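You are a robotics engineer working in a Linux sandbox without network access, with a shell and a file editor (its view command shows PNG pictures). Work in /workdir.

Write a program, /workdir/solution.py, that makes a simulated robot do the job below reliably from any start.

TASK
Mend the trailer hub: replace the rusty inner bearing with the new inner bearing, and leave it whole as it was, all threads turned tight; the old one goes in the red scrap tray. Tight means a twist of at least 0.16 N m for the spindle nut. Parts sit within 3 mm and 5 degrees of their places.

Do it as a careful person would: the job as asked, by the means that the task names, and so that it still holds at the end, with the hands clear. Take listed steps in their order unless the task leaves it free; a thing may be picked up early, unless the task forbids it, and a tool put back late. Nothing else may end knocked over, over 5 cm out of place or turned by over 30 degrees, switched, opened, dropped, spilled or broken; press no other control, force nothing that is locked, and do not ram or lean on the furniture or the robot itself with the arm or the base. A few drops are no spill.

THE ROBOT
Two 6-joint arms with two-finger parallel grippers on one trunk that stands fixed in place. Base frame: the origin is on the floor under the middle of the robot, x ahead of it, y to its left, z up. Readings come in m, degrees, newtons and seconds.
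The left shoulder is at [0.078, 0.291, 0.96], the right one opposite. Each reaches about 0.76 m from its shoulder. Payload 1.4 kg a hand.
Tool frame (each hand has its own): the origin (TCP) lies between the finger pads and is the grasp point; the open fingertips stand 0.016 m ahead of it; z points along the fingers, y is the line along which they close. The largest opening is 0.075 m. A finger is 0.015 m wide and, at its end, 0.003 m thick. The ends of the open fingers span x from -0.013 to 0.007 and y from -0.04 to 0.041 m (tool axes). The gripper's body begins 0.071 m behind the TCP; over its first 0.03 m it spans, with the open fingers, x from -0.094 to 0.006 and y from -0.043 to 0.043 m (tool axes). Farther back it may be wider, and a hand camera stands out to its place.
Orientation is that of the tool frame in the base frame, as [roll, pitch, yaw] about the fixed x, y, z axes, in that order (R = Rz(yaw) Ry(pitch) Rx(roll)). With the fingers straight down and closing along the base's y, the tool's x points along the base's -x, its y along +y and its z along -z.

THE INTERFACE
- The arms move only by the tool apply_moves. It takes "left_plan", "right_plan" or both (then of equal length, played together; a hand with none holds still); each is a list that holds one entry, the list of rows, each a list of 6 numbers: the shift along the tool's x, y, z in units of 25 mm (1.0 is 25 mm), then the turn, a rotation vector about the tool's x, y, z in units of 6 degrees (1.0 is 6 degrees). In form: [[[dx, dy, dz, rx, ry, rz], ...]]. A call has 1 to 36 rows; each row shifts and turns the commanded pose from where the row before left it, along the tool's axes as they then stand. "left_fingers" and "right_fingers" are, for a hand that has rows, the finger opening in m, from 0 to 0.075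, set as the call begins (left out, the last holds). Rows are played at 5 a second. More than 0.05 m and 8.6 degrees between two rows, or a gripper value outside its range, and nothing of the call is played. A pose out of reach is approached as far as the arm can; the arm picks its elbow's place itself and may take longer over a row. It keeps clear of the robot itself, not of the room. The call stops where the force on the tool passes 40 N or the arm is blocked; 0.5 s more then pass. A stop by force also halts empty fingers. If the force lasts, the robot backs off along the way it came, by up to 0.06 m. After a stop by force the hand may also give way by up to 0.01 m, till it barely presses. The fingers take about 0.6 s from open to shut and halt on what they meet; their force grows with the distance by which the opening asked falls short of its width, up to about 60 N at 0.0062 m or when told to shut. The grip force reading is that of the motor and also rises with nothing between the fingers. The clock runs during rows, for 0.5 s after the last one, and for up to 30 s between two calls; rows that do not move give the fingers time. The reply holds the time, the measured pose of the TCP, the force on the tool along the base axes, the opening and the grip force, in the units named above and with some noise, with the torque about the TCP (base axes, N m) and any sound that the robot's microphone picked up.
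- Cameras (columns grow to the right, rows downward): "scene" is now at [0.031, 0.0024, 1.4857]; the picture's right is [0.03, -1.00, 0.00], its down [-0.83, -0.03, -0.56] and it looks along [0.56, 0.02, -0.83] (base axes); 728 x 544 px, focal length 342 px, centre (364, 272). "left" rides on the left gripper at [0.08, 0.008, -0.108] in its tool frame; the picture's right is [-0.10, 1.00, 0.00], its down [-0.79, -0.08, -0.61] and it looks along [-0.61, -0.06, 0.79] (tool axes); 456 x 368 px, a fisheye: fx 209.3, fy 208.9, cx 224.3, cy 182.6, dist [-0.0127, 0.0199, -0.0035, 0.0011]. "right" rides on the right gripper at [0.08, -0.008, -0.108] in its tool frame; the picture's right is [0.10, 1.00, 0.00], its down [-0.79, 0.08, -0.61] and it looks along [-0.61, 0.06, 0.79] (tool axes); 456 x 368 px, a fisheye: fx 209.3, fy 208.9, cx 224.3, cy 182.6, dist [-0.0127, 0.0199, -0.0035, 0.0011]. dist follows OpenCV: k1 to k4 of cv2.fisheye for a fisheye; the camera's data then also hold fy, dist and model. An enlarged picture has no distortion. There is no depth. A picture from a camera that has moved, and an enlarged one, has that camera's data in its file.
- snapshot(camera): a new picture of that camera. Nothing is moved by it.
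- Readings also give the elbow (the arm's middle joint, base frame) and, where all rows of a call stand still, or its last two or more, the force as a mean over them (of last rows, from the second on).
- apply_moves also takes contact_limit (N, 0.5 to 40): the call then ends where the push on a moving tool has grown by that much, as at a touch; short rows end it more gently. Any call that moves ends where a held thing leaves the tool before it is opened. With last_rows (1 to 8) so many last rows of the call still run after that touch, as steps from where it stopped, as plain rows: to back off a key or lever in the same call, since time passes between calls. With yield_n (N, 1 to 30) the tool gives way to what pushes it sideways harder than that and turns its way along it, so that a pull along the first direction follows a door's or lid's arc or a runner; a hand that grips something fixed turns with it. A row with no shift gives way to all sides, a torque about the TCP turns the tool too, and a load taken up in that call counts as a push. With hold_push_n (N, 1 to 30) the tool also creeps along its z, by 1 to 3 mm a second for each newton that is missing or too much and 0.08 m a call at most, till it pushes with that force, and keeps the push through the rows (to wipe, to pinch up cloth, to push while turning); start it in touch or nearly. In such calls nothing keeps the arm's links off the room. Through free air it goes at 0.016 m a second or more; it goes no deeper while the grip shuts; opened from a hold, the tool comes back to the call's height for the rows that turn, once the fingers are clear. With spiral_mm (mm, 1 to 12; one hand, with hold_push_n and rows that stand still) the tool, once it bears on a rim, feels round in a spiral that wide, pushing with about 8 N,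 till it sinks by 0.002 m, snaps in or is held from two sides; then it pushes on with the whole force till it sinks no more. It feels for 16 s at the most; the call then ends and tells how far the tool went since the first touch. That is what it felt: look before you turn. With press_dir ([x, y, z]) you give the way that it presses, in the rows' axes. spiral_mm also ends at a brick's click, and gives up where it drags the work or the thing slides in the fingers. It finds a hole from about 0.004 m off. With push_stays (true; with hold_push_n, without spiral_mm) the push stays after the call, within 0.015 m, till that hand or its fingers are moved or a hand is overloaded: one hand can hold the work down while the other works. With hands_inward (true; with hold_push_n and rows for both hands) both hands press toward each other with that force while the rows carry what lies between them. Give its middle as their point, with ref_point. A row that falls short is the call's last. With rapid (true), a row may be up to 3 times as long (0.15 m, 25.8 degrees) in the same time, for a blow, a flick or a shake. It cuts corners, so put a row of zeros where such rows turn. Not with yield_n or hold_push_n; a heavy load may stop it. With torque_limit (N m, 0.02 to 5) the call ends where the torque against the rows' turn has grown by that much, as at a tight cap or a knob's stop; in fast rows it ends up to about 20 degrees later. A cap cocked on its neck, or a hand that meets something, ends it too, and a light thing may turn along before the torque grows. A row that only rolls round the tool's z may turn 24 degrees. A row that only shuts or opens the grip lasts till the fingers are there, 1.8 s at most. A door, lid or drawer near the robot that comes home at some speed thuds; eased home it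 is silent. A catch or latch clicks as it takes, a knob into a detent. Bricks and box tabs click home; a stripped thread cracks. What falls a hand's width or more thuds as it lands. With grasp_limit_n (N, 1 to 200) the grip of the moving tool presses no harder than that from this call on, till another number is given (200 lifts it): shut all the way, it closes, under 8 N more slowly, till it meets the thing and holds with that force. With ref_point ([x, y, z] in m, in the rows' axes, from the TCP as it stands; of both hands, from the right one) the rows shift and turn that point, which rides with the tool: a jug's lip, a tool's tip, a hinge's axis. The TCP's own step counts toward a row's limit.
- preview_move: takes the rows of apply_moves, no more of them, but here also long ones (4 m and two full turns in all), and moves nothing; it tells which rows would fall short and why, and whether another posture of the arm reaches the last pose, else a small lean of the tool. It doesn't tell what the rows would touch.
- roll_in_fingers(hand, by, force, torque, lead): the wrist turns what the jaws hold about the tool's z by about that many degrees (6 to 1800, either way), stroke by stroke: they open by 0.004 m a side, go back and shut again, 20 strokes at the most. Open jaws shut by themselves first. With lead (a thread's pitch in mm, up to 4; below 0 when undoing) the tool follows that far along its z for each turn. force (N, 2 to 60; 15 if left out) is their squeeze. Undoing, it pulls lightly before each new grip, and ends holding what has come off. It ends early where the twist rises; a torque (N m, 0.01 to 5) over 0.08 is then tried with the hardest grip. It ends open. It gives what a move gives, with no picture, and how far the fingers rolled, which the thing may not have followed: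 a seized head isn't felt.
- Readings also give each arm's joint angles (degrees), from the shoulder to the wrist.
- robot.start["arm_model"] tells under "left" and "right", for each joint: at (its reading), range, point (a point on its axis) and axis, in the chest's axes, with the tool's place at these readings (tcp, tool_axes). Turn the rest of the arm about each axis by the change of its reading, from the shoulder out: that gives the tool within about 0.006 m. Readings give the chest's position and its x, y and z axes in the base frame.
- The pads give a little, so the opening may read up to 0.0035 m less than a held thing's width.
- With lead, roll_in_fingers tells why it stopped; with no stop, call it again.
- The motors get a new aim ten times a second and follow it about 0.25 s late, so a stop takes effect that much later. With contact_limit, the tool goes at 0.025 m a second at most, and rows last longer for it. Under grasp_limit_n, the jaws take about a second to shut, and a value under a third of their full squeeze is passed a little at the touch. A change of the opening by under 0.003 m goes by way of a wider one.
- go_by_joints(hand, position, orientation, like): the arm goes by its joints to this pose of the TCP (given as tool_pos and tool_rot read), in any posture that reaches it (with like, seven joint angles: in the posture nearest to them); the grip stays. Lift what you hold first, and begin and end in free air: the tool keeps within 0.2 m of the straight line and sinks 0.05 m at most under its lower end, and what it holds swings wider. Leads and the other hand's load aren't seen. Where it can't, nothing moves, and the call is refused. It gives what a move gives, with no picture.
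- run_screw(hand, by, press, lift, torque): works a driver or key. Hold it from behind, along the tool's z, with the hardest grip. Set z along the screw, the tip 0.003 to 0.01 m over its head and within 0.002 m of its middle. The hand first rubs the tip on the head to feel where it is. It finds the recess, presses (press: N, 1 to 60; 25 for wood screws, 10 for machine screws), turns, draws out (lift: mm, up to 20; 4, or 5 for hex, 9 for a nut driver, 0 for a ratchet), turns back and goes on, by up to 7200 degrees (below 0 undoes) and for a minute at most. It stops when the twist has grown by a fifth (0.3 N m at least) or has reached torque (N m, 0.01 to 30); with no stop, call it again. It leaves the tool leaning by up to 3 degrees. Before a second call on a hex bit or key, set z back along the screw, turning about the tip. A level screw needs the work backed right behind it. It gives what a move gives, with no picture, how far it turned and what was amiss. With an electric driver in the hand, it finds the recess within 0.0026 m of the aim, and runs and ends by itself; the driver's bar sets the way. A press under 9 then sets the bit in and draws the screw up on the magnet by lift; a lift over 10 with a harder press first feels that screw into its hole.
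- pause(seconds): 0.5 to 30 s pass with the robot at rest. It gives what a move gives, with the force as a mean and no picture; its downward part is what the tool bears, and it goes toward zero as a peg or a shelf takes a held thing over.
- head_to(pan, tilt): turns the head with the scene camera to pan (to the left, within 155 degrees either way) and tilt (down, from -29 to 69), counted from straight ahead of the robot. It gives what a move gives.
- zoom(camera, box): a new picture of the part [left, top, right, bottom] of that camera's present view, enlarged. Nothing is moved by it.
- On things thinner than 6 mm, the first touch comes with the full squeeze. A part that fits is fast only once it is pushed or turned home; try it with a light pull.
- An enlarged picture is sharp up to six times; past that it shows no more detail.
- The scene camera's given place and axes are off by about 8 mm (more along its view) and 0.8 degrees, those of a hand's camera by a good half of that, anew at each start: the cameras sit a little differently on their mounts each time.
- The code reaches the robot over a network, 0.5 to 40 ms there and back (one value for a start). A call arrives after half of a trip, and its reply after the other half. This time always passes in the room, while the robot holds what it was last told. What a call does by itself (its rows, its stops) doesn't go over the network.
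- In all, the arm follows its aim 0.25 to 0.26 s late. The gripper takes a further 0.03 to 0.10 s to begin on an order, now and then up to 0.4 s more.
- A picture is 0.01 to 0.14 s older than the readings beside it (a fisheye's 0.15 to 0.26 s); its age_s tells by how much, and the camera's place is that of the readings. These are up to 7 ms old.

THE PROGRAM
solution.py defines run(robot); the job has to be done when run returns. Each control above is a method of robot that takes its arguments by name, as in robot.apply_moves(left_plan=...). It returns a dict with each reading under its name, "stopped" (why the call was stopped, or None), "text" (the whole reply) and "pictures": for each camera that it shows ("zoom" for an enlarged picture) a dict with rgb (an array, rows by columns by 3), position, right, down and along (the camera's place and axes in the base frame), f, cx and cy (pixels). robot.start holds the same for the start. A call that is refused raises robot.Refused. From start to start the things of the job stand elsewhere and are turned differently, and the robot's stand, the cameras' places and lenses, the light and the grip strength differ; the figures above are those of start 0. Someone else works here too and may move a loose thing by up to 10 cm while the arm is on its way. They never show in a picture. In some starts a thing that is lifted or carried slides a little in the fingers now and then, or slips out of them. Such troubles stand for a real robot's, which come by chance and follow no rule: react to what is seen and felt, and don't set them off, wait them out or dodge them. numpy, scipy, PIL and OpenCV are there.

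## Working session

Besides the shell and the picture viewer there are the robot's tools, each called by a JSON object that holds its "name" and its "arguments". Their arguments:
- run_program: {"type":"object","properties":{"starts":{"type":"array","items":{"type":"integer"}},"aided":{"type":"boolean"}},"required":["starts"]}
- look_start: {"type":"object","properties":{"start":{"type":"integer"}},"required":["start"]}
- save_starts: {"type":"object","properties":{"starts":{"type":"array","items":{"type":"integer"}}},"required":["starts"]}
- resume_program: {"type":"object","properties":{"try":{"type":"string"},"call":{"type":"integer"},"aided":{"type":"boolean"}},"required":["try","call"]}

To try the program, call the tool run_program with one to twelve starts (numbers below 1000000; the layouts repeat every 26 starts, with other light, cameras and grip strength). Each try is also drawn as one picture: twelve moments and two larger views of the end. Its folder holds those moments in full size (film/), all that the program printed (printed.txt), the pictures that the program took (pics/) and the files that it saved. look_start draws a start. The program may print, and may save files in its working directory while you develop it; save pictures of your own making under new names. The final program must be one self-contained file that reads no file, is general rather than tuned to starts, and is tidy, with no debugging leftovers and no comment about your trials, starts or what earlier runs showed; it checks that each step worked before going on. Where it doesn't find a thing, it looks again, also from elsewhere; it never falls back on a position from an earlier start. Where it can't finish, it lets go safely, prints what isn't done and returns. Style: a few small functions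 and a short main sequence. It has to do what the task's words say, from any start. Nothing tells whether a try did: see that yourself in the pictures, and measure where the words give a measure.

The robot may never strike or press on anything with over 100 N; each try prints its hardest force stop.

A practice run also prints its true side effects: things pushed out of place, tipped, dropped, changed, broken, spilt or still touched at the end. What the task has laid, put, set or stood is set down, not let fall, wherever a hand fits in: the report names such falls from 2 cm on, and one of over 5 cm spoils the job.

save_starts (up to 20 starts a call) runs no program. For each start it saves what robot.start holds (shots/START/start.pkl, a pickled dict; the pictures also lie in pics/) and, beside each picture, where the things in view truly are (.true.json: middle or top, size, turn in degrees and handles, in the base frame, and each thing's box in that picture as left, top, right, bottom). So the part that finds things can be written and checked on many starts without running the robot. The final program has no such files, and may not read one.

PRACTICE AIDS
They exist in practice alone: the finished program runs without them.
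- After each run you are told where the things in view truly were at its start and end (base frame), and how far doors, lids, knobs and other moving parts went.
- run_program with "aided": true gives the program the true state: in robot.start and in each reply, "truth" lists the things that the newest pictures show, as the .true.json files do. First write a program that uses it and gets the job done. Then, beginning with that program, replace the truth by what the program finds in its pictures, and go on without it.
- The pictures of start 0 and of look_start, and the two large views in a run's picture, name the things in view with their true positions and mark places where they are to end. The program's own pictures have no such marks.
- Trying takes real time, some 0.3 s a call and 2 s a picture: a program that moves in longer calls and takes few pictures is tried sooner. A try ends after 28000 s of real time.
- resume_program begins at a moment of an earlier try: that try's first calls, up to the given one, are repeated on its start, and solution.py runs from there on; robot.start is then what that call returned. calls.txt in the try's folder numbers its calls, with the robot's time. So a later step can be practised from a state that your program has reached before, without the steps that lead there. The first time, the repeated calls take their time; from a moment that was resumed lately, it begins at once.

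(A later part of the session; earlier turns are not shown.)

View /tmp/m.png

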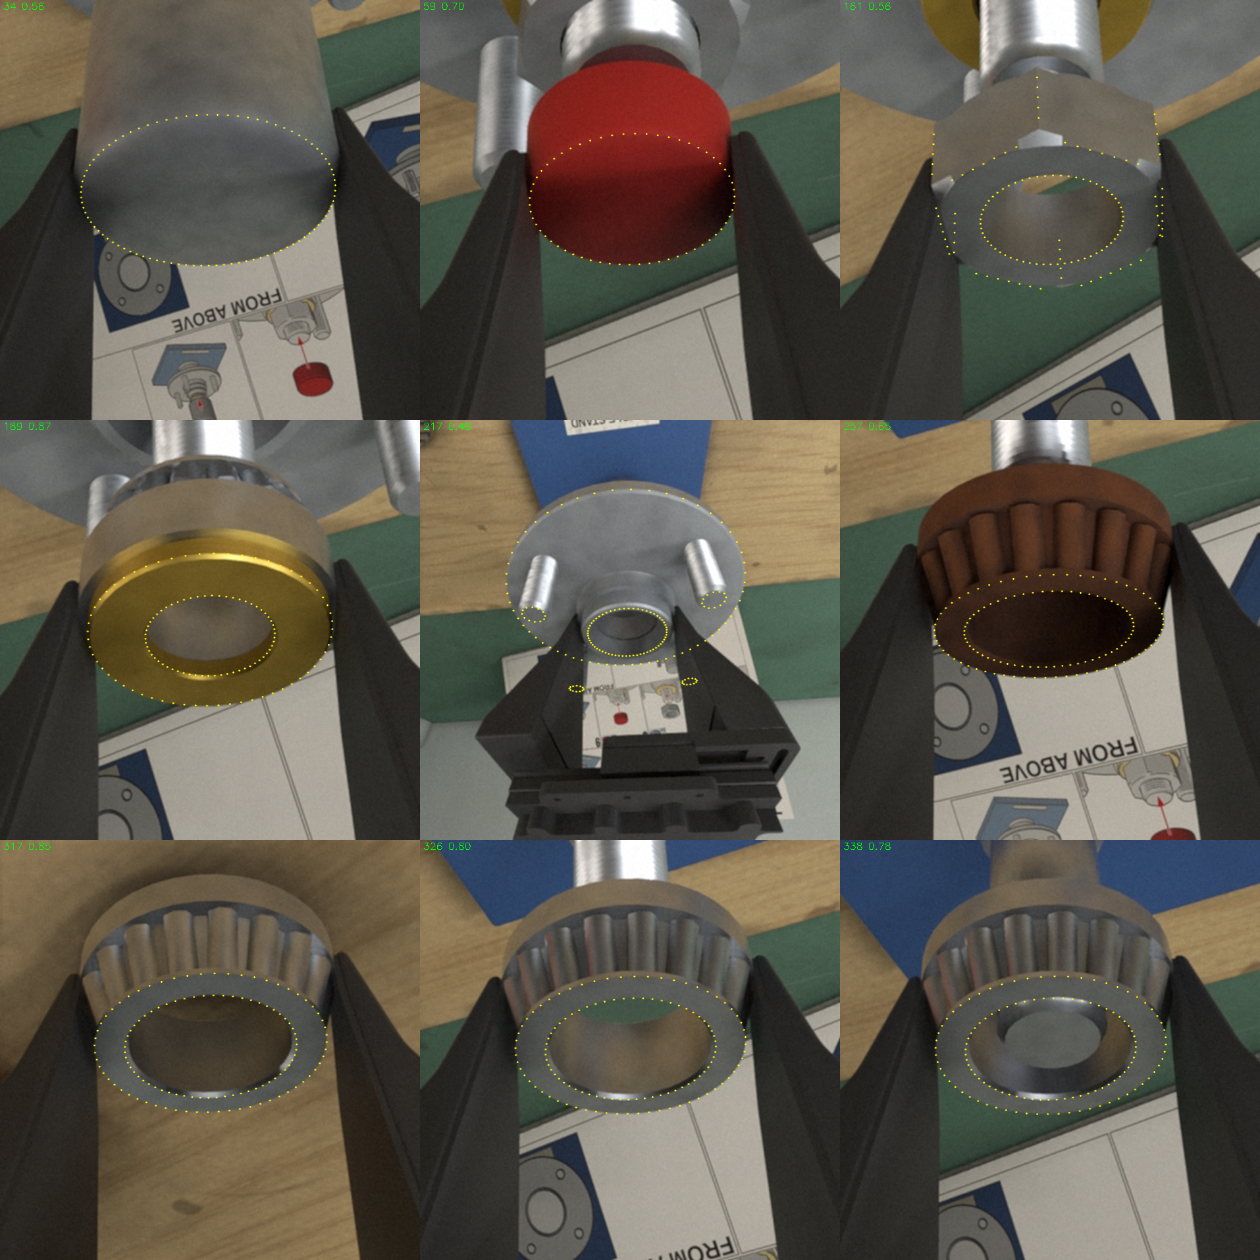

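```bash
cd /workdir && wc -l src/*.py dev/hooks.py && cat src/a_vision.py
```

```text
  180 src/a_vision.py
  109 src/b_locate.py
   60 src/c_parts.py
  168 src/d_arm.py
  279 src/e_job.py
  140 src/f_main.py
   76 dev/hooks.py
 1012 total
"""Replace the inner bearing of the trailer hub.

Places are in the job frame: its origin is on the spindle's axis at the top of the board, its axes
run along the board's edges (x away from the robot, y to the left, z up). A pose is (position, rotation).
"""
import cv2
import numpy as np
from scipy.spatial.transform import Rotation

UP = np.array([0., 0., 1.])
LEVEL = np.eye(3)


# ---------------------------------------------------------------- geometry

def vec(*values):
    return np.array(values, float)


def rot(turn):
    return Rotation.from_rotvec(turn).as_matrix()


def rotvec(R):
    return Rotation.from_matrix(R).as_rotvec()


def about_z(degrees):
    return rot(UP * np.radians(degrees))


def heading(direction):
    return np.degrees(np.arctan2(direction[1], direction[0]))


def angle(a, b):
    return np.degrees(np.arccos(np.clip(a @ b / np.linalg.norm(a) / np.linalg.norm(b), -1, 1)))


def wrap(degrees, period):
    return (degrees + period / 2) % period - period / 2


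def compose(a, b):
    return a[0] + a[1] @ b[0], a[1] @ b[1]


def inverse(pose):
    return -pose[0] @ pose[1], pose[1].T


def nudged(pose, change):
    return pose[0] + change[:3], rot(change[3:]) @ pose[1]


def grid(*axes):
    return np.stack(np.meshgrid(*axes, indexing='ij'), -1).reshape(-1, len(axes))


def span(reach, step):
    n = int(np.ceil(reach / step))
    return step * np.arange(-n, n + 1)


def ring(radius, z, middle=(0, 0), n=60):
    """Edge elements (pairs of close points) of a level circle."""
    a = np.linspace(0, 2 * np.pi, n, endpoint=False)[:, None] + [0, .01]
    return np.stack([middle[0] + radius * np.cos(a), middle[1] + radius * np.sin(a), z + 0 * a], -1)


def line(a, b, n):
    """Edge elements of a straight edge."""
    t = (np.arange(n)[:, None] + [.5, .51]) / n
    return a + t[..., None] * (b - a)


# ---------------------------------------------------------------- pictures

class View:
    """A picture with its camera's pose."""

    def __init__(self, data, pose):
        self.data, self.pose, self.fields = data, pose, {}
        logs = np.log(data['rgb'].astype(np.float32) + 6)
        self.colour = np.dstack([logs[..., 0] - logs[..., 1], logs[..., 2] - logs[..., 1], logs[..., 1]])

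    def pixels(self, points, pose=None):
        position, axes = pose or self.pose
        x, y, z = np.moveaxis((points - position) @ axes, -1, 0)
        d = self.data
        if d.get('model') == 'fisheye':
            r = np.maximum(np.hypot(x, y), 1e-9)
            a = np.arctan2(r, z)
            scale = a * np.polyval([*d['dist'][::-1], 1], a * a) / r
        else:
            scale = 1 / np.maximum(z, 1e-3)
        return np.stack([d['cx'] + d['f'] * scale * x, d['cy'] + d.get('fy', d['f']) * scale * y], -1)

    def rays(self, pixels):
        """Lines of sight through pixels of an undistorted picture."""
        flat = (pixels - vec(self.data['cx'], self.data['cy'])) / self.data['f']
        return np.c_[flat, np.ones(len(flat))] @ self.pose[1].T

    def on_level(self, pixels, z):
        rays = self.rays(pixels)
        return self.pose[0] + rays * (z - self.pose[0][2]) / rays[:, 2:]

    def pixel_size(self, point):
        return np.linalg.norm(point - self.pose[0]) / self.data['f']

    def edges(self, elements):
        """Pixel and unit normal of each edge element."""
        ends = self.pixels(elements)
        along = ends[..., 1, :] - ends[..., 0, :]
        along /= np.linalg.norm(along, axis=-1, keepdims=True) + 1e-12
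        return ends[..., 0, :], along[..., ::-1] * [1, -1]

    def contrast(self):
        return cv2.GaussianBlur(self.colour, (0, 0), 1.1) * np.float32([1.5, 1.5, 1])

    def edge_field(self, blur):
        """Direction of the picture's edges as doubled-angle vectors, nearly unit long on any clear edge."""
        if not self.fields:
            gx, gy = (cv2.Sobel(self.contrast(), -1, *order) / 8 for order in ((1, 0), (0, 1)))
            xx, yy, xy = (gx * gx).sum(2), (gy * gy).sum(2), (gx * gy).sum(2)
            self.fields[0] = np.dstack([xx - yy, 2 * xy]) / (xx + yy + .025 ** 2)[..., None]
        if blur not in self.fields:
            self.fields[blur] = cv2.GaussianBlur(self.fields[0], (0, 0), blur)
        return self.fields[blur]

    def match(self, elements, blur=0):
        """How well the picture shows these edges, from about 0 to 1."""
        at, n = self.edges(elements)
        field = sample(self.edge_field(blur), at)
        return (field[..., 0] * (n[..., 0] ** 2 - n[..., 1] ** 2) + field[..., 1] * 2 * n[..., 0] * n[..., 1]).mean(-1)


def sample(image, pixels):
    flat = (pixels.reshape(-1, 1, 2) - .5).astype(np.float32)
    parts = [cv2.remap(image, flat[i:i + 30000], None, cv2.INTER_LINEAR) for i in range(0, len(flat), 30000)]
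    return np.concatenate(parts).reshape(pixels.shape[:-1] + image.shape[2:])


def peak_offsets(strength, rank, offsets):
    """Per row, the offset at which rank is greatest, refined on the top of strength."""
    rows, best = np.arange(len(rank)), np.clip(rank.argmax(1), 1, len(offsets) - 2)
    a, b, c = (strength[rows, best + k] for k in (-1, 0, 1))
    return offsets[best] + (offsets[1] - offsets[0]) * np.clip((a - c) / np.minimum(2 * (a - 2 * b + c), -1e-9), -1, 1)


def adjust(misses, change, spread, reach):
    """The small change that makes misses(change), in pixels, least; outliers fade and spread is the prior."""
    for i in range(6):
        miss = misses(change)
        slope = np.array([(misses(change + 1e-5 * e) - miss) / 1e-5 for e in np.eye(len(change))])
        weight = 1 / (1 + (miss / max(.4, reach / 3 / (1 + i))) ** 2)
        change = change - np.linalg.solve((slope * weight) @ slope.T + np.diag(1 / spread ** 2),
                                          (slope * weight) @ miss + change / spread ** 2)
    return change


def fit(view, elements, pose, spread, reaches=(4, 2)):
    """Refine the pose of a thing with these edges."""
    change = np.zeros(6)
    for reach in reaches:
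        at, n = view.edges(placed(elements, nudged(pose, change)))
        offsets = span(reach + 1, .5)
        across = sample(view.contrast(), at[:, None] + offsets[:, None] * n[:, None])
        strength = np.linalg.norm(across[:, 2:] - across[:, :-2], axis=2)
        tops = np.pad((strength[:, 1:-1] >= strength[:, 2:]) & (strength[:, 1:-1] > strength[:, :-2]), [(0, 0), (1, 1)])
        rank = tops * (strength > .012) * np.sqrt(strength) / (1 + (offsets[1:-1] / reach) ** 2)
        found = (at + peak_offsets(strength, rank, offsets[1:-1])[:, None] * n)[rank.max(1) > 0]
        points, n = elements[rank.max(1) > 0, 0], n[rank.max(1) > 0]
        change = adjust(lambda c: ((view.pixels(placed(points, nudged(pose, c))) - found) * n).sum(1),
                        change, spread, reach)
    return nudged(pose, change)


def placed(points, pose):
    return pose[0] + points @ pose[1].T
```

```bash
cd /workdir && cat src/b_locate.py src/c_parts.py
```

```text
# ---------------------------------------------------------------- where the camera is

WOOD, BLUE, GREEN, WHITE, RED = range(5)
PLATE_HALF, PLATE_TOP = .075, .0145
BOARD_MIDDLE, BOARD_HALF, TABLE = vec(-.035, 0), vec(.165, .4), -.009
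BENCH_HEIGHT, TRAY_FLOOR, TRAY_RIM = .75, .004, .025
# Middle, half sizes, foot, top, fillet, colour inside and outside, spacing of the probes.
LANDMARKS = [(vec(0, 0), vec(PLATE_HALF, PLATE_HALF), 0, PLATE_TOP, .0022, BLUE, WOOD, .003),
             (vec(-.0643, 0), vec(.0069, .0352), PLATE_TOP, PLATE_TOP, 0, WHITE, BLUE, .002),
             (BOARD_MIDDLE, BOARD_HALF, TABLE, 0, .0015, WOOD, GREEN, .008)]


def colour_classes(view):
    """Masks of the job's colours, judged against the wood so that light and colour cast drop out."""
    colour = cv2.GaussianBlur(view.colour, (0, 0), .6)
    red, blue, light = np.moveaxis(colour, -1, 0)
    woody = (red > .02) & (red < .4) & (blue < -.2) & (light > 4.1)
    red, blue, light = np.moveaxis(colour - (np.median(colour[woody], 0) if woody.any() else 0), -1, 0)
    return np.dstack([(abs(red) < .13) & (abs(blue) < .2) & (light > -1),
                      (red < -.35) & (blue > .65),
                      (red < -.28) & (blue < .5) & (light > -1.4),
                      (red > -.3) & (red < 0) & (blue > .15) & (light > -.2),
                      (red > .6) & (blue > .15)]).astype(np.float32)


def outline(middle, half, foot, top, fillet, step, eye):
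    """Edge elements round a rounded slab as seen from eye, and which of them lie on its foot."""
    elements, low = [], []
    for turn in (0, 90, 180, 270):
        out, along = about_z(turn)[:, 0], about_z(turn)[:, 1]
        reach, length = half @ abs(out[:2]), half @ abs(along[:2]) - fillet - step / 2
        centre = vec(*middle, 0) + out * (reach - fillet)
        facing = (eye - centre) @ out > fillet and foot < top
        centre[2] = foot + fillet if facing else top - fillet
        bulge = np.cross(along, centre - eye)
        centre += fillet * bulge / np.linalg.norm(bulge) * np.sign(bulge @ out)
        elements.append(line(centre - along * length, centre + along * length, int(2 * length / step)))
        low += [facing] * len(elements[-1])
    return np.vstack(elements), np.array(low)


def landmark_points(view, classes, reach):
    """Points of the landmarks' outlines, with the pixels at which the picture shows them and their normals."""
    image = cv2.GaussianBlur(view.data['rgb'].astype(np.float32), (0, 0), .6)
    offsets, found = span(reach + 4, .5), []
    k = np.arange(8, len(offsets) - 8)
    for *slab, inner, outer, step in LANDMARKS:
        elements, low = outline(*slab, step, view.pose[0])
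        at, n = view.edges(elements)
        n = -n
        probes = at[:, None] + offsets[:, None] * n[:, None]
        inside, outside, across = sample(classes[..., inner], probes), sample(classes[..., outer], probes), sample(image, probes)
        step_colour = across[:, k + 4] - across[:, k - 4]
        strength = ((across[:, k + 1] - across[:, k - 1]) * step_colour).sum(2) / (np.linalg.norm(step_colour, axis=2) + 1e-6)
        rank = strength * (sum(inside[:, k - j] for j in range(3, 8)) > 3) * (sum(outside[:, k + j] for j in range(3, 8)) > 3)
        sight = elements[:, 0] - view.pose[0]
        good = (rank.max(1) > 4) & (sight @ view.pose[1][:, 2] > .2 * np.linalg.norm(sight, axis=1))
        trust = np.where(low & (inner == BLUE), .2, 1)[:, None]
        pixels = at + peak_offsets(strength, rank, offsets[k])[:, None] * n
        found.append((elements[good, 0], pixels[good], (n * trust)[good]))
    return found


def locate(view, spread, reaches):
    """Correct the view's pose by the outlines of board, blue plate and label; returns how many points fit."""
    classes, guess, change = colour_classes(view), view.pose, np.zeros(6)
    for reach in reaches:
        points, pixels, normals = (np.vstack(column) for column in zip(*landmark_points(view, classes, reach)))

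        def misses(c):
            return ((view.pixels(points, nudged(guess, c)) - pixels) * normals).sum(1)

        change = adjust(misses, change, spread, reach)
        view.pose = nudged(guess, change)
    return (abs(misses(change)) < .7).sum()


def from_above(view, xs, ys, z):
    """The picture's colour classes laid out on a level grid."""
    return sample(colour_classes(view), view.pixels(grid(xs, ys, [z]))).reshape(len(xs), len(ys), -1)


def find_board(view):
    """Where the job frame's origin roughly is, in the frame that the view's pose is given in."""
    step = .005
    xs, ys = np.arange(.05, 1, step), np.arange(-.7, .9, step)
    spots = grid(span(.24, step), span(.44, step)).reshape(len(span(.24, step)), -1, 2)
    board = (abs(spots - BOARD_MIDDLE) < BOARD_HALF).all(2)
    plate = (abs(spots) < PLATE_HALF).all(2)
    pattern = np.dstack([1. * board - plate - ~board, 4. * plate, 1. * ~board - board]).astype(np.float32)
    score = cv2.matchTemplate(from_above(view, xs, ys, BENCH_HEIGHT)[..., :3].copy(), pattern, cv2.TM_CCORR)
    i, j = np.unravel_index(score.argmax(), score.shape)
    return vec(xs[i + len(spots) // 2], ys[j + spots.shape[1] // 2], BENCH_HEIGHT)


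def find_tray(view):
    """The middle of the scrap tray, or None unless about all of it shows."""
    step = .002
    xs, ys = np.arange(-.32, .25, step), np.arange(-.55, .5, step)
    red = (from_above(view, xs, ys, TRAY_RIM / 2)[..., RED] > .5).astype(np.uint8)
    contours = cv2.findContours(cv2.morphologyEx(red, cv2.MORPH_CLOSE, np.ones((3, 3))), cv2.RETR_EXTERNAL, cv2.CHAIN_APPROX_NONE)[0]
    if not contours:
        return None
    (j, i), size, _ = cv2.minAreaRect(max(contours, key=cv2.contourArea))
    if min(size) * step < .09 or max(size) * step < .12:
        return None
    return vec(xs[0] + i * step, ys[0] + j * step, TRAY_FLOOR)


# ---------------------------------------------------------------- the parts

class Part:
    """A part, described from the middle of its top face; pose is where that was last seen."""

    def __init__(self, name, width, height, seat, depth, rings, marks=(), symmetry=0, radius=None, squeeze=60, press=4):
        self.name, self.width, self.height, self.radius = name, width, height, radius or width / 2
        self.seat = seat  # height of the top face when the part is set on the spindle
        self.depth = depth  # of the fingertips below the top face when it is held
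        self.rings, self.edges, self.symmetry = np.vstack(rings), np.vstack([*rings, *marks]), symmetry
        self.squeeze, self.press = squeeze, press
        self.opening = min(.075, width + .018)
        self.pose = (UP * seat, LEVEL)


def turned(edges, degrees):
    return [edges @ about_z(a).T for a in degrees]


def make_parts():
    cone = [ring(.0194, 0), ring(.0144, 0)]
    washer = [ring(.019, -.0006), ring(.0101, -.0006)]
    flat = np.vstack([line(vec(-.006, .015, 0), vec(.006, .015, 0), 7), line(vec(.0173, 0, -.002), vec(.0173, 0, -.011), 5)])
    stud = ring(.0045, .013, (.051, 0), 12)
    return dict(
        cap=Part('dust cap', .055, .053, .12, .022, [ring(.0256, 0, n=90)], squeeze=30, press=18),
        lock=Part('nut lock', .027, .012, .116, .0095, [ring(.0129, 0)], squeeze=30, press=18),
        nut=Part('spindle nut', .03, .013, .11, .0095, [ring(.0097, 0)], turned(flat, range(0, 360, 60)), 60, .0175),
        outer=Part('outer bearing and washer', .041, .023, .09, .0105, washer),
        hub=Part('hub', .055, .053, .076, .016, [ring(.0215, 0), ring(.066, -.019)], turned(stud, range(45, 360, 90)), 90, .066),
        old=Part('rusty bearing', .045, .018, .05, .0175, cone),
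        new=Part('new bearing', .045, .018, .05, .0175, cone))


def best_change(view, edges, pose, changes, blur):
    """Of many changes of a pose, the one that the picture bears out best."""
    scores = []
    for some in np.array_split(changes, len(changes) // 2000 + 1):
        turns = rot(some[:, 3:]) @ pose[1]
        scores.append(view.match((pose[0] + some[:, :3])[:, None, None] + np.einsum('kij,nej->knei', turns, edges), blur))
    return nudged(pose, changes[np.concatenate(scores).argmax()])


def seek(view, part, pose, reach, lean=0, spin=False):
    """Search round a pose for the part, by reach along each axis and lean degrees about its y; returns pose and match."""
    pixel = view.pixel_size(pose[0])
    step = max(.001, 2 * pixel)
    for fineness in (1, 3):
        changes = grid(*(span(r, step / fineness) for r in reach), [0], span(np.radians(lean), np.radians(4 / fineness)), [0])
        changes = np.c_[changes[:, :3] @ pose[1].T, changes[:, 3:] @ pose[1].T]
        edges = part.rings if spin else part.edges
        pose = best_change(view, edges[::3 - fineness // 2], pose, changes, max(1, round(.7 * step / fineness / pixel)))
        reach, lean = vec(step, step, step), min(lean, 4)
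    if spin and part.symmetry:
        turns = np.radians(span(part.symmetry / 2, 1.5))[:, None] * pose[1][:, 2]
        pose = best_change(view, part.edges, pose, np.c_[0 * turns, turns], 2)
    pose = fit(view, part.edges, pose, vec(.005, .005, .003, .03, .03, .05 if part.symmetry else 1e-4))
    return pose, view.match(placed(part.edges, pose))
```

```bash
cd /workdir && cat src/d_arm.py
```

```text
# ---------------------------------------------------------------- the arm

CORNER = vec(.0065, 0, .016)  # the lowest point of leaning fingers, in the tool frame
AHEAD = .0035  # a held part's axis lies this far beyond that corner
SPINDLE_TOP = .112
STILL = [0.] * 6


class Trouble(Exception):
    """Something that a step cannot put right by itself."""


class Astray(Trouble):
    """A part is not where it should be; it has to be found and taken anew."""


def tool_axes(lean):
    """Fingers down, leaning away from the hand camera."""
    return rot(vec(0, -np.radians(lean), 0)) @ np.diag([-1., 1, -1])


def grasp(depth, lean):
    """Pose of a held part in the tool frame."""
    axes = tool_axes(lean)
    return inverse((vec(-AHEAD, 0, -depth) - axes @ CORNER, axes))


def raised(pose, by):
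    return pose[0] + UP * by, pose[1]


def at_height(pose, z):
    return raised(pose, z - pose[0][2])


def camera_pose(data):
    return vec(*data['position']), Rotation.from_matrix(np.array([data['right'], data['down'], data['along']]).T).as_matrix()


def between(a, b, share):
    return a[0] + share * (b[0] - a[0]), a[1] @ rot(share * rotvec(a[1].T @ b[1]))


def rows_between(a, b, step, turn):
    spin = rotvec(a[1].T @ b[1])
    n = int(max(1, np.ceil(np.linalg.norm(b[0] - a[0]) / step), np.ceil(np.degrees(np.linalg.norm(spin)) / turn)))
    return [[*(b[0] - a[0]) @ a[1] @ rot(spin * i / n) / n / .025, *np.degrees(spin) / n / 6] for i in range(n)]


class Arm:
    """One arm. Its goals are poses of what it holds, or is about to hold; its camera corrects its readings."""

    def __init__(self, robot, side):
        self.robot, self.side = robot, side
        self.note(robot.start)
        self.command = self.read
        self.eye = compose(inverse(self.read), camera_pose(robot.start['pictures'][side]))
        self.offset, self.skew = np.zeros(3), LEVEL
        self.hold, self.part = grasp(0, 0), None

    def note(self, reply):
        self.reply, self.width = reply, reply[self.side + '_width']
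        self.read = (vec(*reply[self.side + '_tool_pos']),
                     Rotation.from_euler('xyz', reply[self.side + '_tool_rot'], degrees=True).as_matrix())

    @property
    def tool(self):
        return self.read[0] + self.offset, self.skew @ self.read[1]

    @property
    def pose(self):
        return compose(self.tool, self.hold)

    def order_for(self, pose):
        """The command that brings the held part to a pose, allowing for how the tool now trails its command."""
        position, axes = compose(pose, inverse(self.hold))
        return position - self.offset + self.command[0] - self.read[0], self.command[1] @ self.read[1].T @ self.skew.T @ axes

    def rows_through(self, orders, step, turn=8):
        return [row for a, b in zip([self.command, *orders], orders) for row in rows_between(a, b, step, turn)]

    def reaches(self, poses):
        rows = self.rows_through([self.order_for(pose) for pose in poses], 1, 180)
        return f'{self.side} hand would fall short' not in self.robot.preview_move(**{self.side + '_plan': [rows]})

    def play(self, rows, fingers=None, **limits):
        """Play rows from the present command; returns why the call was stopped, if it was."""
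        if fingers is not None:
            limits[self.side + '_fingers'] = fingers
        stopped = None
        for first in range(0, len(rows), 36):
            self.note(self.robot.apply_moves(**{self.side + '_plan': [rows[first:first + 36]]}, **limits))
            stopped = self.reply['stopped']
            if stopped:
                break
        if stopped or np.linalg.norm(self.command[0] - self.read[0]) > .025:
            self.command = self.read
        if self.part and (self.width < self.part.width - .007 or 'left the tool' in (stopped or '')):
            part, self.part = self.part, None
            part.pose = self.pose
            raise Astray(f'the {part.name} slipped from the fingers')
        if stopped and not {'contact_limit', 'torque_limit'} & set(limits):
            raise Trouble(stopped)
        return stopped

    def follow(self, orders, step=.03, rest=1, **how):
        rows = self.rows_through(orders, step) + [STILL] * rest
        self.command = orders[-1]
        return self.play(rows, **how)

    def go(self, *poses, **how):
        return self.follow([self.order_for(pose) for pose in poses], **how)

    def correct(self, goal):
        """A small step toward a goal; the joints overshoot such steps."""
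        self.follow([self.order_for(between(self.pose, goal, .6))], rest=0)

    def fingers(self, opening, **how):
        self.play([STILL], fingers=opening, **how)

    def look(self, first=False):
        """Take a picture, and correct the readings by where it shows the camera to be."""
        self.view = View(self.robot.snapshot(camera=self.side)['pictures'][self.side], compose(self.tool, self.eye))
        spread, reaches = ((.02, .1), (40, 20, 10, 5, 2)) if first else ((.003, .012), (12, 5, 2))
        if locate(self.view, np.repeat(spread, 3), reaches) < 40:
            self.view.pose = compose(self.tool, self.eye)
            return False
        position, axes = compose(self.view.pose, inverse(self.eye))
        self.offset, self.skew = position - self.read[0], axes @ self.read[1].T
        return True

    def close_up(self, point, radius):
        """An enlarged picture of what lies within radius of a point."""
        pose = compose(self.tool, self.eye)
        limit = vec(*self.view.colour.shape[1::-1])
        half = np.clip(self.view.data['f'] * radius / np.linalg.norm(point - pose[0]), 38, 150)
        middle = np.clip(self.view.pixels(point, pose), half, limit - half)
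        box = [int(v) for v in (*(middle - half), *(middle + half))]
        return View(self.robot.zoom(camera=self.side, box=box)['pictures']['zoom'], pose)

    def fingertip_ray(self, tip):
        """The line of sight, in the tool frame, to the foremost point of a finger."""
        view = self.close_up(placed(tip, self.tool), .01)
        light = cv2.GaussianBlur(view.data['rgb'].max(2), (0, 0), 1)
        labels = cv2.connectedComponents((light < np.percentile(light, [3, 60]).mean() + 5).astype(np.uint8))[1]
        finger = np.bincount(labels[-3], labels[-3] > 0).argmax()
        rays = view.rays(np.argwhere(labels == finger)[:, ::-1] + .5) @ self.tool[1]
        points = rays * (tip[0] - self.eye[0][0]) / rays[:, :1]
        front = points[:, 2].max()
        ray = vec(points[0, 0], points[points[:, 2] > front - .0004, 1].mean(), front)
        return ray / np.linalg.norm(ray)

    def calibrate(self):
        """Find how the camera sits on the hand, from the open fingertips seen against bare wood."""
        tips = np.array([CORNER + vec(0, side * (self.width / 2 + .0019), 0) for side in (-1, 1)])
        rays = np.array([self.fingertip_ray(tip) for tip in tips])

        def misses(change):
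            sights = tips - self.eye[0] - change[:3]
            return 2000 * (rays @ rot(change[3:]).T - sights / np.linalg.norm(sights, axis=1)[:, None]).ravel()

        change = adjust(misses, np.zeros(6), np.repeat([.005, .006], 3), 1e4)
        if np.linalg.norm(change[:3]) > .02 or abs(misses(change)).max() > 5:
            return False
        self.eye = nudged(self.eye, change)
        return self.look(first=True)
```

```bash
cd /workdir && cat src/e_job.py src/f_main.py
```

```text
# ---------------------------------------------------------------- finding a way

SHOULDERS = {'left': vec(.078, .291), 'right': vec(.078, -.291)}
HOMES = {'left': vec(.26, .47, 1.), 'right': vec(.3, -.38, 1.)}
BODY = np.array([[.08, 0, -.108, .03], [-.055, 0, -.115, .045], [-.01, 0, -.115, .045]])  # balls round camera and gripper
MARGIN = .01


def on_spindle(pose):
    return np.linalg.norm(pose[0][:2]) < .012


def upright(pose):
    return pose[0], about_z(heading(pose[1][:, 0]))


def bearing_to(arm, point):
    """The hand's heading in which the arm reaches a point best."""
    return heading(point[:2] - arm.offset[:2] - SHOULDERS[arm.side])


def facing(part, pose, yaw):
    """The same place of a part, with its x axis as near a heading as its symmetry allows."""
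    turn = yaw - heading(pose[1][:, 0])
    if part.symmetry:
        turn -= wrap(turn, part.symmetry)
    return pose[0], pose[1] @ about_z(turn)


def headroom(arm, pose, obstacles, opening, load=None, margin=MARGIN):
    """By how much a pose must be raised for hand and load to pass over the obstacles (x, y, top, radius)."""
    fingers = [[x, side * (opening / 2 + y), z, radius] for side in (-1, 1)
               for x, y, z, radius in ((0, .002, .008, .009), (-.012, .002, -.03, .018))]
    balls = np.vstack([BODY, fingers])
    posts = np.c_[placed(balls[:, :3], compose(pose, inverse(arm.hold))) - balls[:, 3:] * UP, balls[:, 3]]
    if load:
        posts = np.vstack([posts, [*pose[0] - UP * load.height, load.radius]])
    apart = np.linalg.norm(posts[:, None, :2] - obstacles[:, :2], axis=2) - posts[:, 3:] - obstacles[:, 3]
    return max(0, ((obstacles[:, 2] + margin - posts[:, 2:3]) * (apart < margin)).max())


def route(arm, start, goal, obstacles, opening, load=None):
    """Poses that lead from start up, over the obstacles and down again to just above the goal."""
    steps = int(np.ceil(np.linalg.norm((goal[0] - start[0])[:2]) / .03 + 1e-6))
    poses = [between(start, goal, i / steps) for i in range(steps + 1)]
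    if load:
        poses = [at_height(pose, min(start[0][2], goal[0][2])) for pose in poses]
    need = vec(*(pose[0][2] + headroom(arm, pose, obstacles, opening, load) for pose in poses))
    need[0], need[-1] = max(need[0], start[0][2]), max(need[-1], goal[0][2])
    need = np.max([need, np.r_[need[1:], 0], np.r_[0, need[:-1]]], 0)
    heights = np.minimum(np.maximum.accumulate(need), np.maximum.accumulate(need[::-1])[::-1])
    return [at_height(pose, z) for pose, z in zip(poses, heights)] + [raised(goal, headroom(arm, goal, obstacles, opening, load))]


def travel(bench, arm, goal, opening=None):
    """Bring the hand to just above a goal."""
    poses = route(arm, arm.pose, goal, bench.obstacles(arm.part), max(arm.width, opening or 0), arm.part)
    arm.go(*poses, step=.045, fingers=opening)
    if np.linalg.norm(arm.pose[0] - poses[-1][0]) > .025:
        raise Trouble(f'the {arm.side} arm does not get there')


def free_heading(bench, arm, part, pose):
    """A pose of the part, turned so that the hand has room to hold it there."""
    options = [facing(part, pose, bearing_to(arm, pose[0]) + turn) for turn in (0, 20, -20, 40, -40, 60, -60, 80, -80)]
    if on_spindle(pose):
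        return options[0]
    return min(options, key=lambda option: headroom(arm, option, bench.obstacles(part)[2:], part.opening, margin=.002))


def choose_grasp(bench, arm, part, goal):
    """Lean the fingers as little as lets the arm take the part and bring it to the goal; returns the goal as held."""
    for lean in range(14, 42, 3):
        arm.hold = grasp(part.depth, lean)
        pick, place = (free_heading(bench, arm, part, pose) for pose in (part.pose, goal))
        there = route(arm, arm.pose, pick, bench.obstacles(), part.opening)
        back = route(arm, pick, place, bench.obstacles(part), part.width, part)
        if arm.reaches([*there[1:], pick]) and arm.reaches([*back, place]):
            arm.hold, part.pose = grasp(part.depth, lean + 3), pick
            return place
    return None


# ---------------------------------------------------------------- taking and putting

def sight(arm, part, reach, spin=False):
    """Look for a part near where it was last seen, and note its pose."""
    arm.look()
    view = arm.close_up(part.pose[0], 1.15 * part.radius + reach)
    pose, score = seek(view, part, part.pose, vec(reach, reach, .002), spin=spin)
    if score > .35:
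        part.pose = pose
    return score > .35


def feel(arm):
    """See how the held part lies in the fingers."""
    arm.look()
    view = arm.close_up(arm.pose[0], 1.15 * arm.part.radius + .008)
    pose, score = seek(view, arm.part, arm.pose, vec(.008, 0, .008), lean=12)
    if score > .4:
        arm.hold = compose(inverse(arm.tool), pose)
    return score > .4


def near(arm, goal, tolerance):
    return (abs((goal[0] - arm.pose[0]) @ goal[1]) < tolerance).all() and angle(goal[1][:, 2], arm.pose[1][:, 2]) < 1.5


def take(bench, arm, part):
    def see(reach, spin=False):
        if not sight(arm, part, reach, spin):
            raise Astray(f'the {part.name} is not where it was')

    travel(bench, arm, part.pose, part.opening)
    see(.015, spin=True)
    for _ in range(3):
        arm.go(raised(upright(part.pose), min(part.depth + .002, .012)))
        see(.004)
        arm.go(upright(part.pose), step=.01)
        for _ in range(4):
            see(.003)
            if near(arm, upright(part.pose), vec(.002, .0025, .001)):
                break
            arm.correct(upright(part.pose))
        arm.fingers(0, grasp_limit_n=part.squeeze)
        if -.002 < arm.width - part.width < .001:
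            arm.part = part
            return
        arm.fingers(part.opening)
    raise Astray(f'no grip on the {part.name}')


def lift(arm):
    """Raise the held part, if it is on the spindle till it is clear of it."""
    part, pose = arm.part, upright(arm.pose)
    if on_spindle(pose):
        pose = UP * pose[0][2], pose[1]
    arm.go(raised(pose, .012), step=.004)
    if on_spindle(pose):
        arm.go(at_height(pose, SPINDLE_TOP + MARGIN + part.height), step=.02)
    feel(arm)


def settle(arm, goal, tolerance):
    for _ in range(4):
        feel(arm)
        if near(arm, goal, tolerance):
            break
        arm.correct(goal)


def lower(arm, goal, force):
    """Go down until the held part bears on something; returns how far above the goal it then is."""
    for _ in range(4):
        before = arm.pose[0][2]
        arm.go(raised(goal, -.002 - force / 1000), step=.005, rest=0, contact_limit=force)
        feel(arm)
        if arm.pose[0][2] < goal[0][2] + .0015 or arm.pose[0][2] > before - .001:
            break
    return arm.pose[0][2] - goal[0][2]


def release(arm):
    part, arm.part = arm.part, None
    part.pose = upright(arm.pose)
    arm.fingers(part.opening)
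    if not sight(arm, part, .005):
        raise Astray(f'the {part.name} did not stay where it was put')


def thread_on(arm, goal):
    """Lower the held part over the spindle onto its seat."""
    part = arm.part
    for _ in range(4):
        settle(arm, at_height(goal, arm.pose[0][2]), vec(.0008, .0008, .003))
        if lower(arm, goal, part.press) < .002:
            return
        arm.go(raised(arm.pose, .004))
    raise Trouble(f'the {part.name} does not go onto its seat')


def carry(bench, arm, part, goal):
    """Take a part and put it down so that its top face is at the goal."""
    goal = choose_grasp(bench, arm, part, goal)
    if not goal:
        raise Trouble(f'the {part.name} is out of reach')
    take(bench, arm, part)
    lift(arm)
    travel(bench, arm, goal)
    if on_spindle(goal):
        thread_on(arm, goal)
    else:
        settle(arm, at_height(goal, arm.pose[0][2]), vec(.005, .005, .005))
        lower(arm, goal, 4)
    release(arm)


# ---------------------------------------------------------------- the nut

NUT_TIGHT = .104  # height of its top face
STROKE = (-90, 30)  # the hand's headings between which it turns the nut


class Wrench:
    """The hand swinging round the spindle. How it misses its orders changes with its heading, and is measured first."""

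    def __init__(self, bench, arm, nut, way):
        self.arm, self.nut = arm, nut
        self.begin, self.end = STROKE[::way]
        arm.hold = grasp(nut.depth, 25)
        travel(bench, arm, (UP * NUT_TIGHT, about_z(self.begin)), .048)
        arm.look()
        yaws, misses = np.linspace(self.begin, self.end, 5), []
        for yaw in yaws:
            arm.go((UP * (SPINDLE_TOP + nut.depth + .003), about_z(yaw)))
            arm.look()
            misses.append([*arm.tool[0] - arm.command[0], *rotvec(arm.tool[1] @ arm.command[1].T)])
        self.miss, self.yaw = np.polyfit(yaws, misses, 2), self.end
        self.swing(self.begin, .02)
        self.swing(self.begin)
        self.trail = arm.command[0] - arm.read[0]

    def order(self, yaw, rise):
        position, axes = compose((UP * (NUT_TIGHT + rise), about_z(yaw)), inverse(self.arm.hold))
        miss = np.polyval(self.miss, yaw)
        return position - miss[:3], rot(-miss[3:]) @ axes

    def swing(self, to, rise=0, **how):
        yaws = np.linspace(self.yaw, to, int(abs(to - self.yaw) / 7.6) + 2)[1:]
        stopped = self.arm.follow([self.order(yaw, rise) for yaw in yaws], step=.01, **how)
        self.yaw = to
        if stopped:
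            self.yaw = min(yaws, key=lambda yaw: np.linalg.norm(rotvec(self.order(yaw, rise)[1].T @ self.arm.read[1])))
            self.arm.command = self.order(self.yaw, rise)[0], self.arm.read[1]
        return stopped

    def grip(self):
        self.arm.fingers(0, grasp_limit_n=25)
        if not .028 < self.arm.width < .036:
            raise Astray('no grip on the spindle nut')

    def go_back(self):
        self.arm.fingers(.048)
        self.swing(self.begin)
        position, axes = self.arm.command
        self.arm.command = (position + self.arm.read[0] + self.trail) / 2, axes


def unscrew(bench, arm, nut):
    wrench = Wrench(bench, arm, nut, 1)
    for stroke in range(20):
        wrench.grip()
        wrench.swing(wrench.end, .002)
        if stroke >= 11:
            height = arm.pose[0][2]
            wrench.swing(wrench.end, .009)
            free = arm.pose[0][2] - height > .004
            wrench.swing(wrench.end)
            if free:
                arm.fingers(.048)
                nut.pose = UP * nut.seat, about_z(wrench.end)
                return
        wrench.go_back()
    raise Trouble('the spindle nut does not come off')


def tighten(bench, arm, nut):
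    wrench = Wrench(bench, arm, nut, -1)
    for stroke in range(24):
        wrench.grip()
        if wrench.swing(wrench.end, -.003, torque_limit=.35) and stroke >= 8:
            arm.fingers(.048)
            nut.pose = UP * NUT_TIGHT, about_z(wrench.yaw)
            return
        wrench.go_back()
    raise Trouble('the spindle nut does not get tight')


# ---------------------------------------------------------------- the whole bench

PARKING = dict(cap=vec(-.035, .275, 0), lock=vec(-.13, .255, 0), nut=vec(-.13, .18, 0), outer=vec(-.13, .10, 0), hub=vec(0, .16, 0))


class Bench:
    """The board with all that is on it, as last seen, and the head camera's view of it."""

    def __init__(self, robot):
        self.robot, self.parts, self.tray = robot, make_parts(), None
        self.arms = {side: Arm(robot, side) for side in HOMES}
        for arm in self.arms.values():
            arm.hold = grasp(0, 15)
            arm.go(at_height(arm.pose, max(.9, arm.pose[0][2])), (HOMES[arm.side], LEVEL), step=.045, fingers=.075)
        robot.head_to(pan=10, tilt=58)
        origin = self.look()
        for arm in self.arms.values():
            arm.offset = -origin

    def look(self):
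        """Take the head camera's picture; returns where the job frame's origin is in the base frame."""
        data = self.robot.snapshot(camera='scene')['pictures']['scene']
        given = camera_pose(data)
        self.view = View(data, given)
        self.view.pose = given[0] - find_board(self.view), given[1]
        if locate(self.view, np.repeat([.015, .02], 3), (8, 4, 2)) < 100:
            raise Trouble('the board is not to be seen')
        tray = find_tray(self.view)
        self.tray = self.tray if tray is None else tray
        return compose(given, inverse(self.view.pose))[0]

    def close_up(self, point):
        limit = vec(*self.view.colour.shape[1::-1])
        middle = np.clip(self.view.pixels(point), limit / 8, limit * 7 / 8)
        box = [int(v) for v in (*(middle - limit / 8), *(middle + limit / 8))]
        return View(self.robot.zoom(camera='scene', box=box)['pictures']['zoom'], self.view.pose)

    def obstacles(self, without=None):
        """Upright cylinders (x, y, top, radius): what may lie on the board, the plate, spindle, tray and parts."""
        parts = [[*part.pose[0][:2], part.pose[0][2] + part.edges[..., 2].max(), part.radius]
                 for part in self.parts.values() if part is not without]
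        return np.array([[0, 0, .012, 9], [0, 0, PLATE_TOP, .106], [0, 0, SPINDLE_TOP, .0125], [*self.tray[:2], TRAY_RIM, .082], *parts])

    def resting_places(self, part):
        """Where the top face of a part can be if it stands upright somewhere."""
        spots = grid(np.arange(-.26, .2, .003), np.arange(-.48, .48, .003))
        floor = np.where((abs(spots - BOARD_MIDDLE) < BOARD_HALF).all(1), 0, TABLE)
        floor[(abs(spots) < PLATE_HALF).all(1)] = PLATE_TOP
        floor[np.linalg.norm(spots - self.tray[:2], axis=1) < .055] = TRAY_FLOOR
        free = np.linalg.norm(spots, axis=1) > part.radius + .012
        for other in self.parts.values():
            if other is not part:
                apart = np.linalg.norm(spots - other.pose[0][:2], axis=1)
                free &= apart > other.width / 2 + part.width / 2 - .003
                if other.name == 'hub':
                    floor[apart < other.radius] = other.pose[0][2] - .019
        return np.vstack([np.c_[spots, floor + part.height][free], UP * part.seat])

    def go_home(self, arm):
        arm.hold = grasp(0, 15)
        travel(self, arm, (HOMES[arm.side] + arm.offset, LEVEL), .075)

    def find(self, part):
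        """Look all over the board for a part."""
        self.look()
        places, found = self.resting_places(part), []
        for y in (-.27, 0, .27):
            view = self.close_up(vec(-.03, y, 0))
            found.append(search(view, part, places))
        pose, score = max(found, key=lambda pair: pair[1])
        if score < .4:
            raise Trouble(f'the {part.name} is not to be found')
        part.pose = upright(pose)


def search(view, part, places):
    """The pose, near one of many places, in which the picture shows a part best."""
    pixels = view.pixels(places)
    places = places[((pixels > 0) & (pixels < view.colour.shape[1::-1])).all(1)]
    scores = np.concatenate([view.match(some[:, None, None] + part.rings[::3], 2) for some in np.array_split(places, 20)])
    found = []
    for _ in range(4):
        best = places[scores.argmax()]
        scores[np.linalg.norm(places - best, axis=1) < .01] = -1
        found.append(seek(view, part, (best, LEVEL), vec(.003, .003, 0), spin=True))
    return max(found, key=lambda pair: pair[1])


def get_ready(arm):
    arm.hold = grasp(0, 10)
    spot = vec(-.06, .22, .13)
    arm.go((spot, LEVEL), step=.045, fingers=.075)
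    if not arm.look(first=True):
        raise Trouble('the hand camera does not find the board')
    arm.go((spot - UP * .03, LEVEL))
    if not (arm.look() and arm.calibrate()):
        raise Trouble('the hand camera does not find the fingers')


def bring(bench, part, goal):
    """Get a part to a goal, however often it has to be found again."""
    arm = bench.arms['left']
    for _ in range(4):
        try:
            return carry(bench, arm, part, (goal, LEVEL))
        except Astray as trouble:
            print(trouble)
            lost_at, part.pose = part.pose, (UP * part.seat, LEVEL)
            if np.linalg.norm(lost_at[0][:2]) < .03:
                arm.go(raised(arm.pose, .01), fingers=part.opening)
                if sight(arm, part, .004, spin=True):
                    continue
            bench.go_home(arm)
            bench.find(part)
    raise Trouble(f'the {part.name} keeps going astray')


def mend(bench):
    parts, arm = bench.parts, bench.arms['left']
    bench.find(parts['new'])
    get_ready(arm)
    for name in ('cap', 'lock', 'nut', 'outer', 'hub'):
        if name == 'nut':
            unscrew(bench, arm, parts[name])
        bring(bench, parts[name], PARKING[name] + UP * parts[name].height)
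    bring(bench, parts['old'], bench.tray + UP * parts['old'].height)
    for name in ('new', 'hub', 'outer', 'nut', 'lock', 'cap'):
        bring(bench, parts[name], UP * parts[name].seat)
        if name == 'nut':
            tighten(bench, arm, parts[name])
    bench.go_home(arm)


def run(robot):
    try:
        mend(Bench(robot))
    except Trouble as trouble:
        print('Not finished:', trouble)
```

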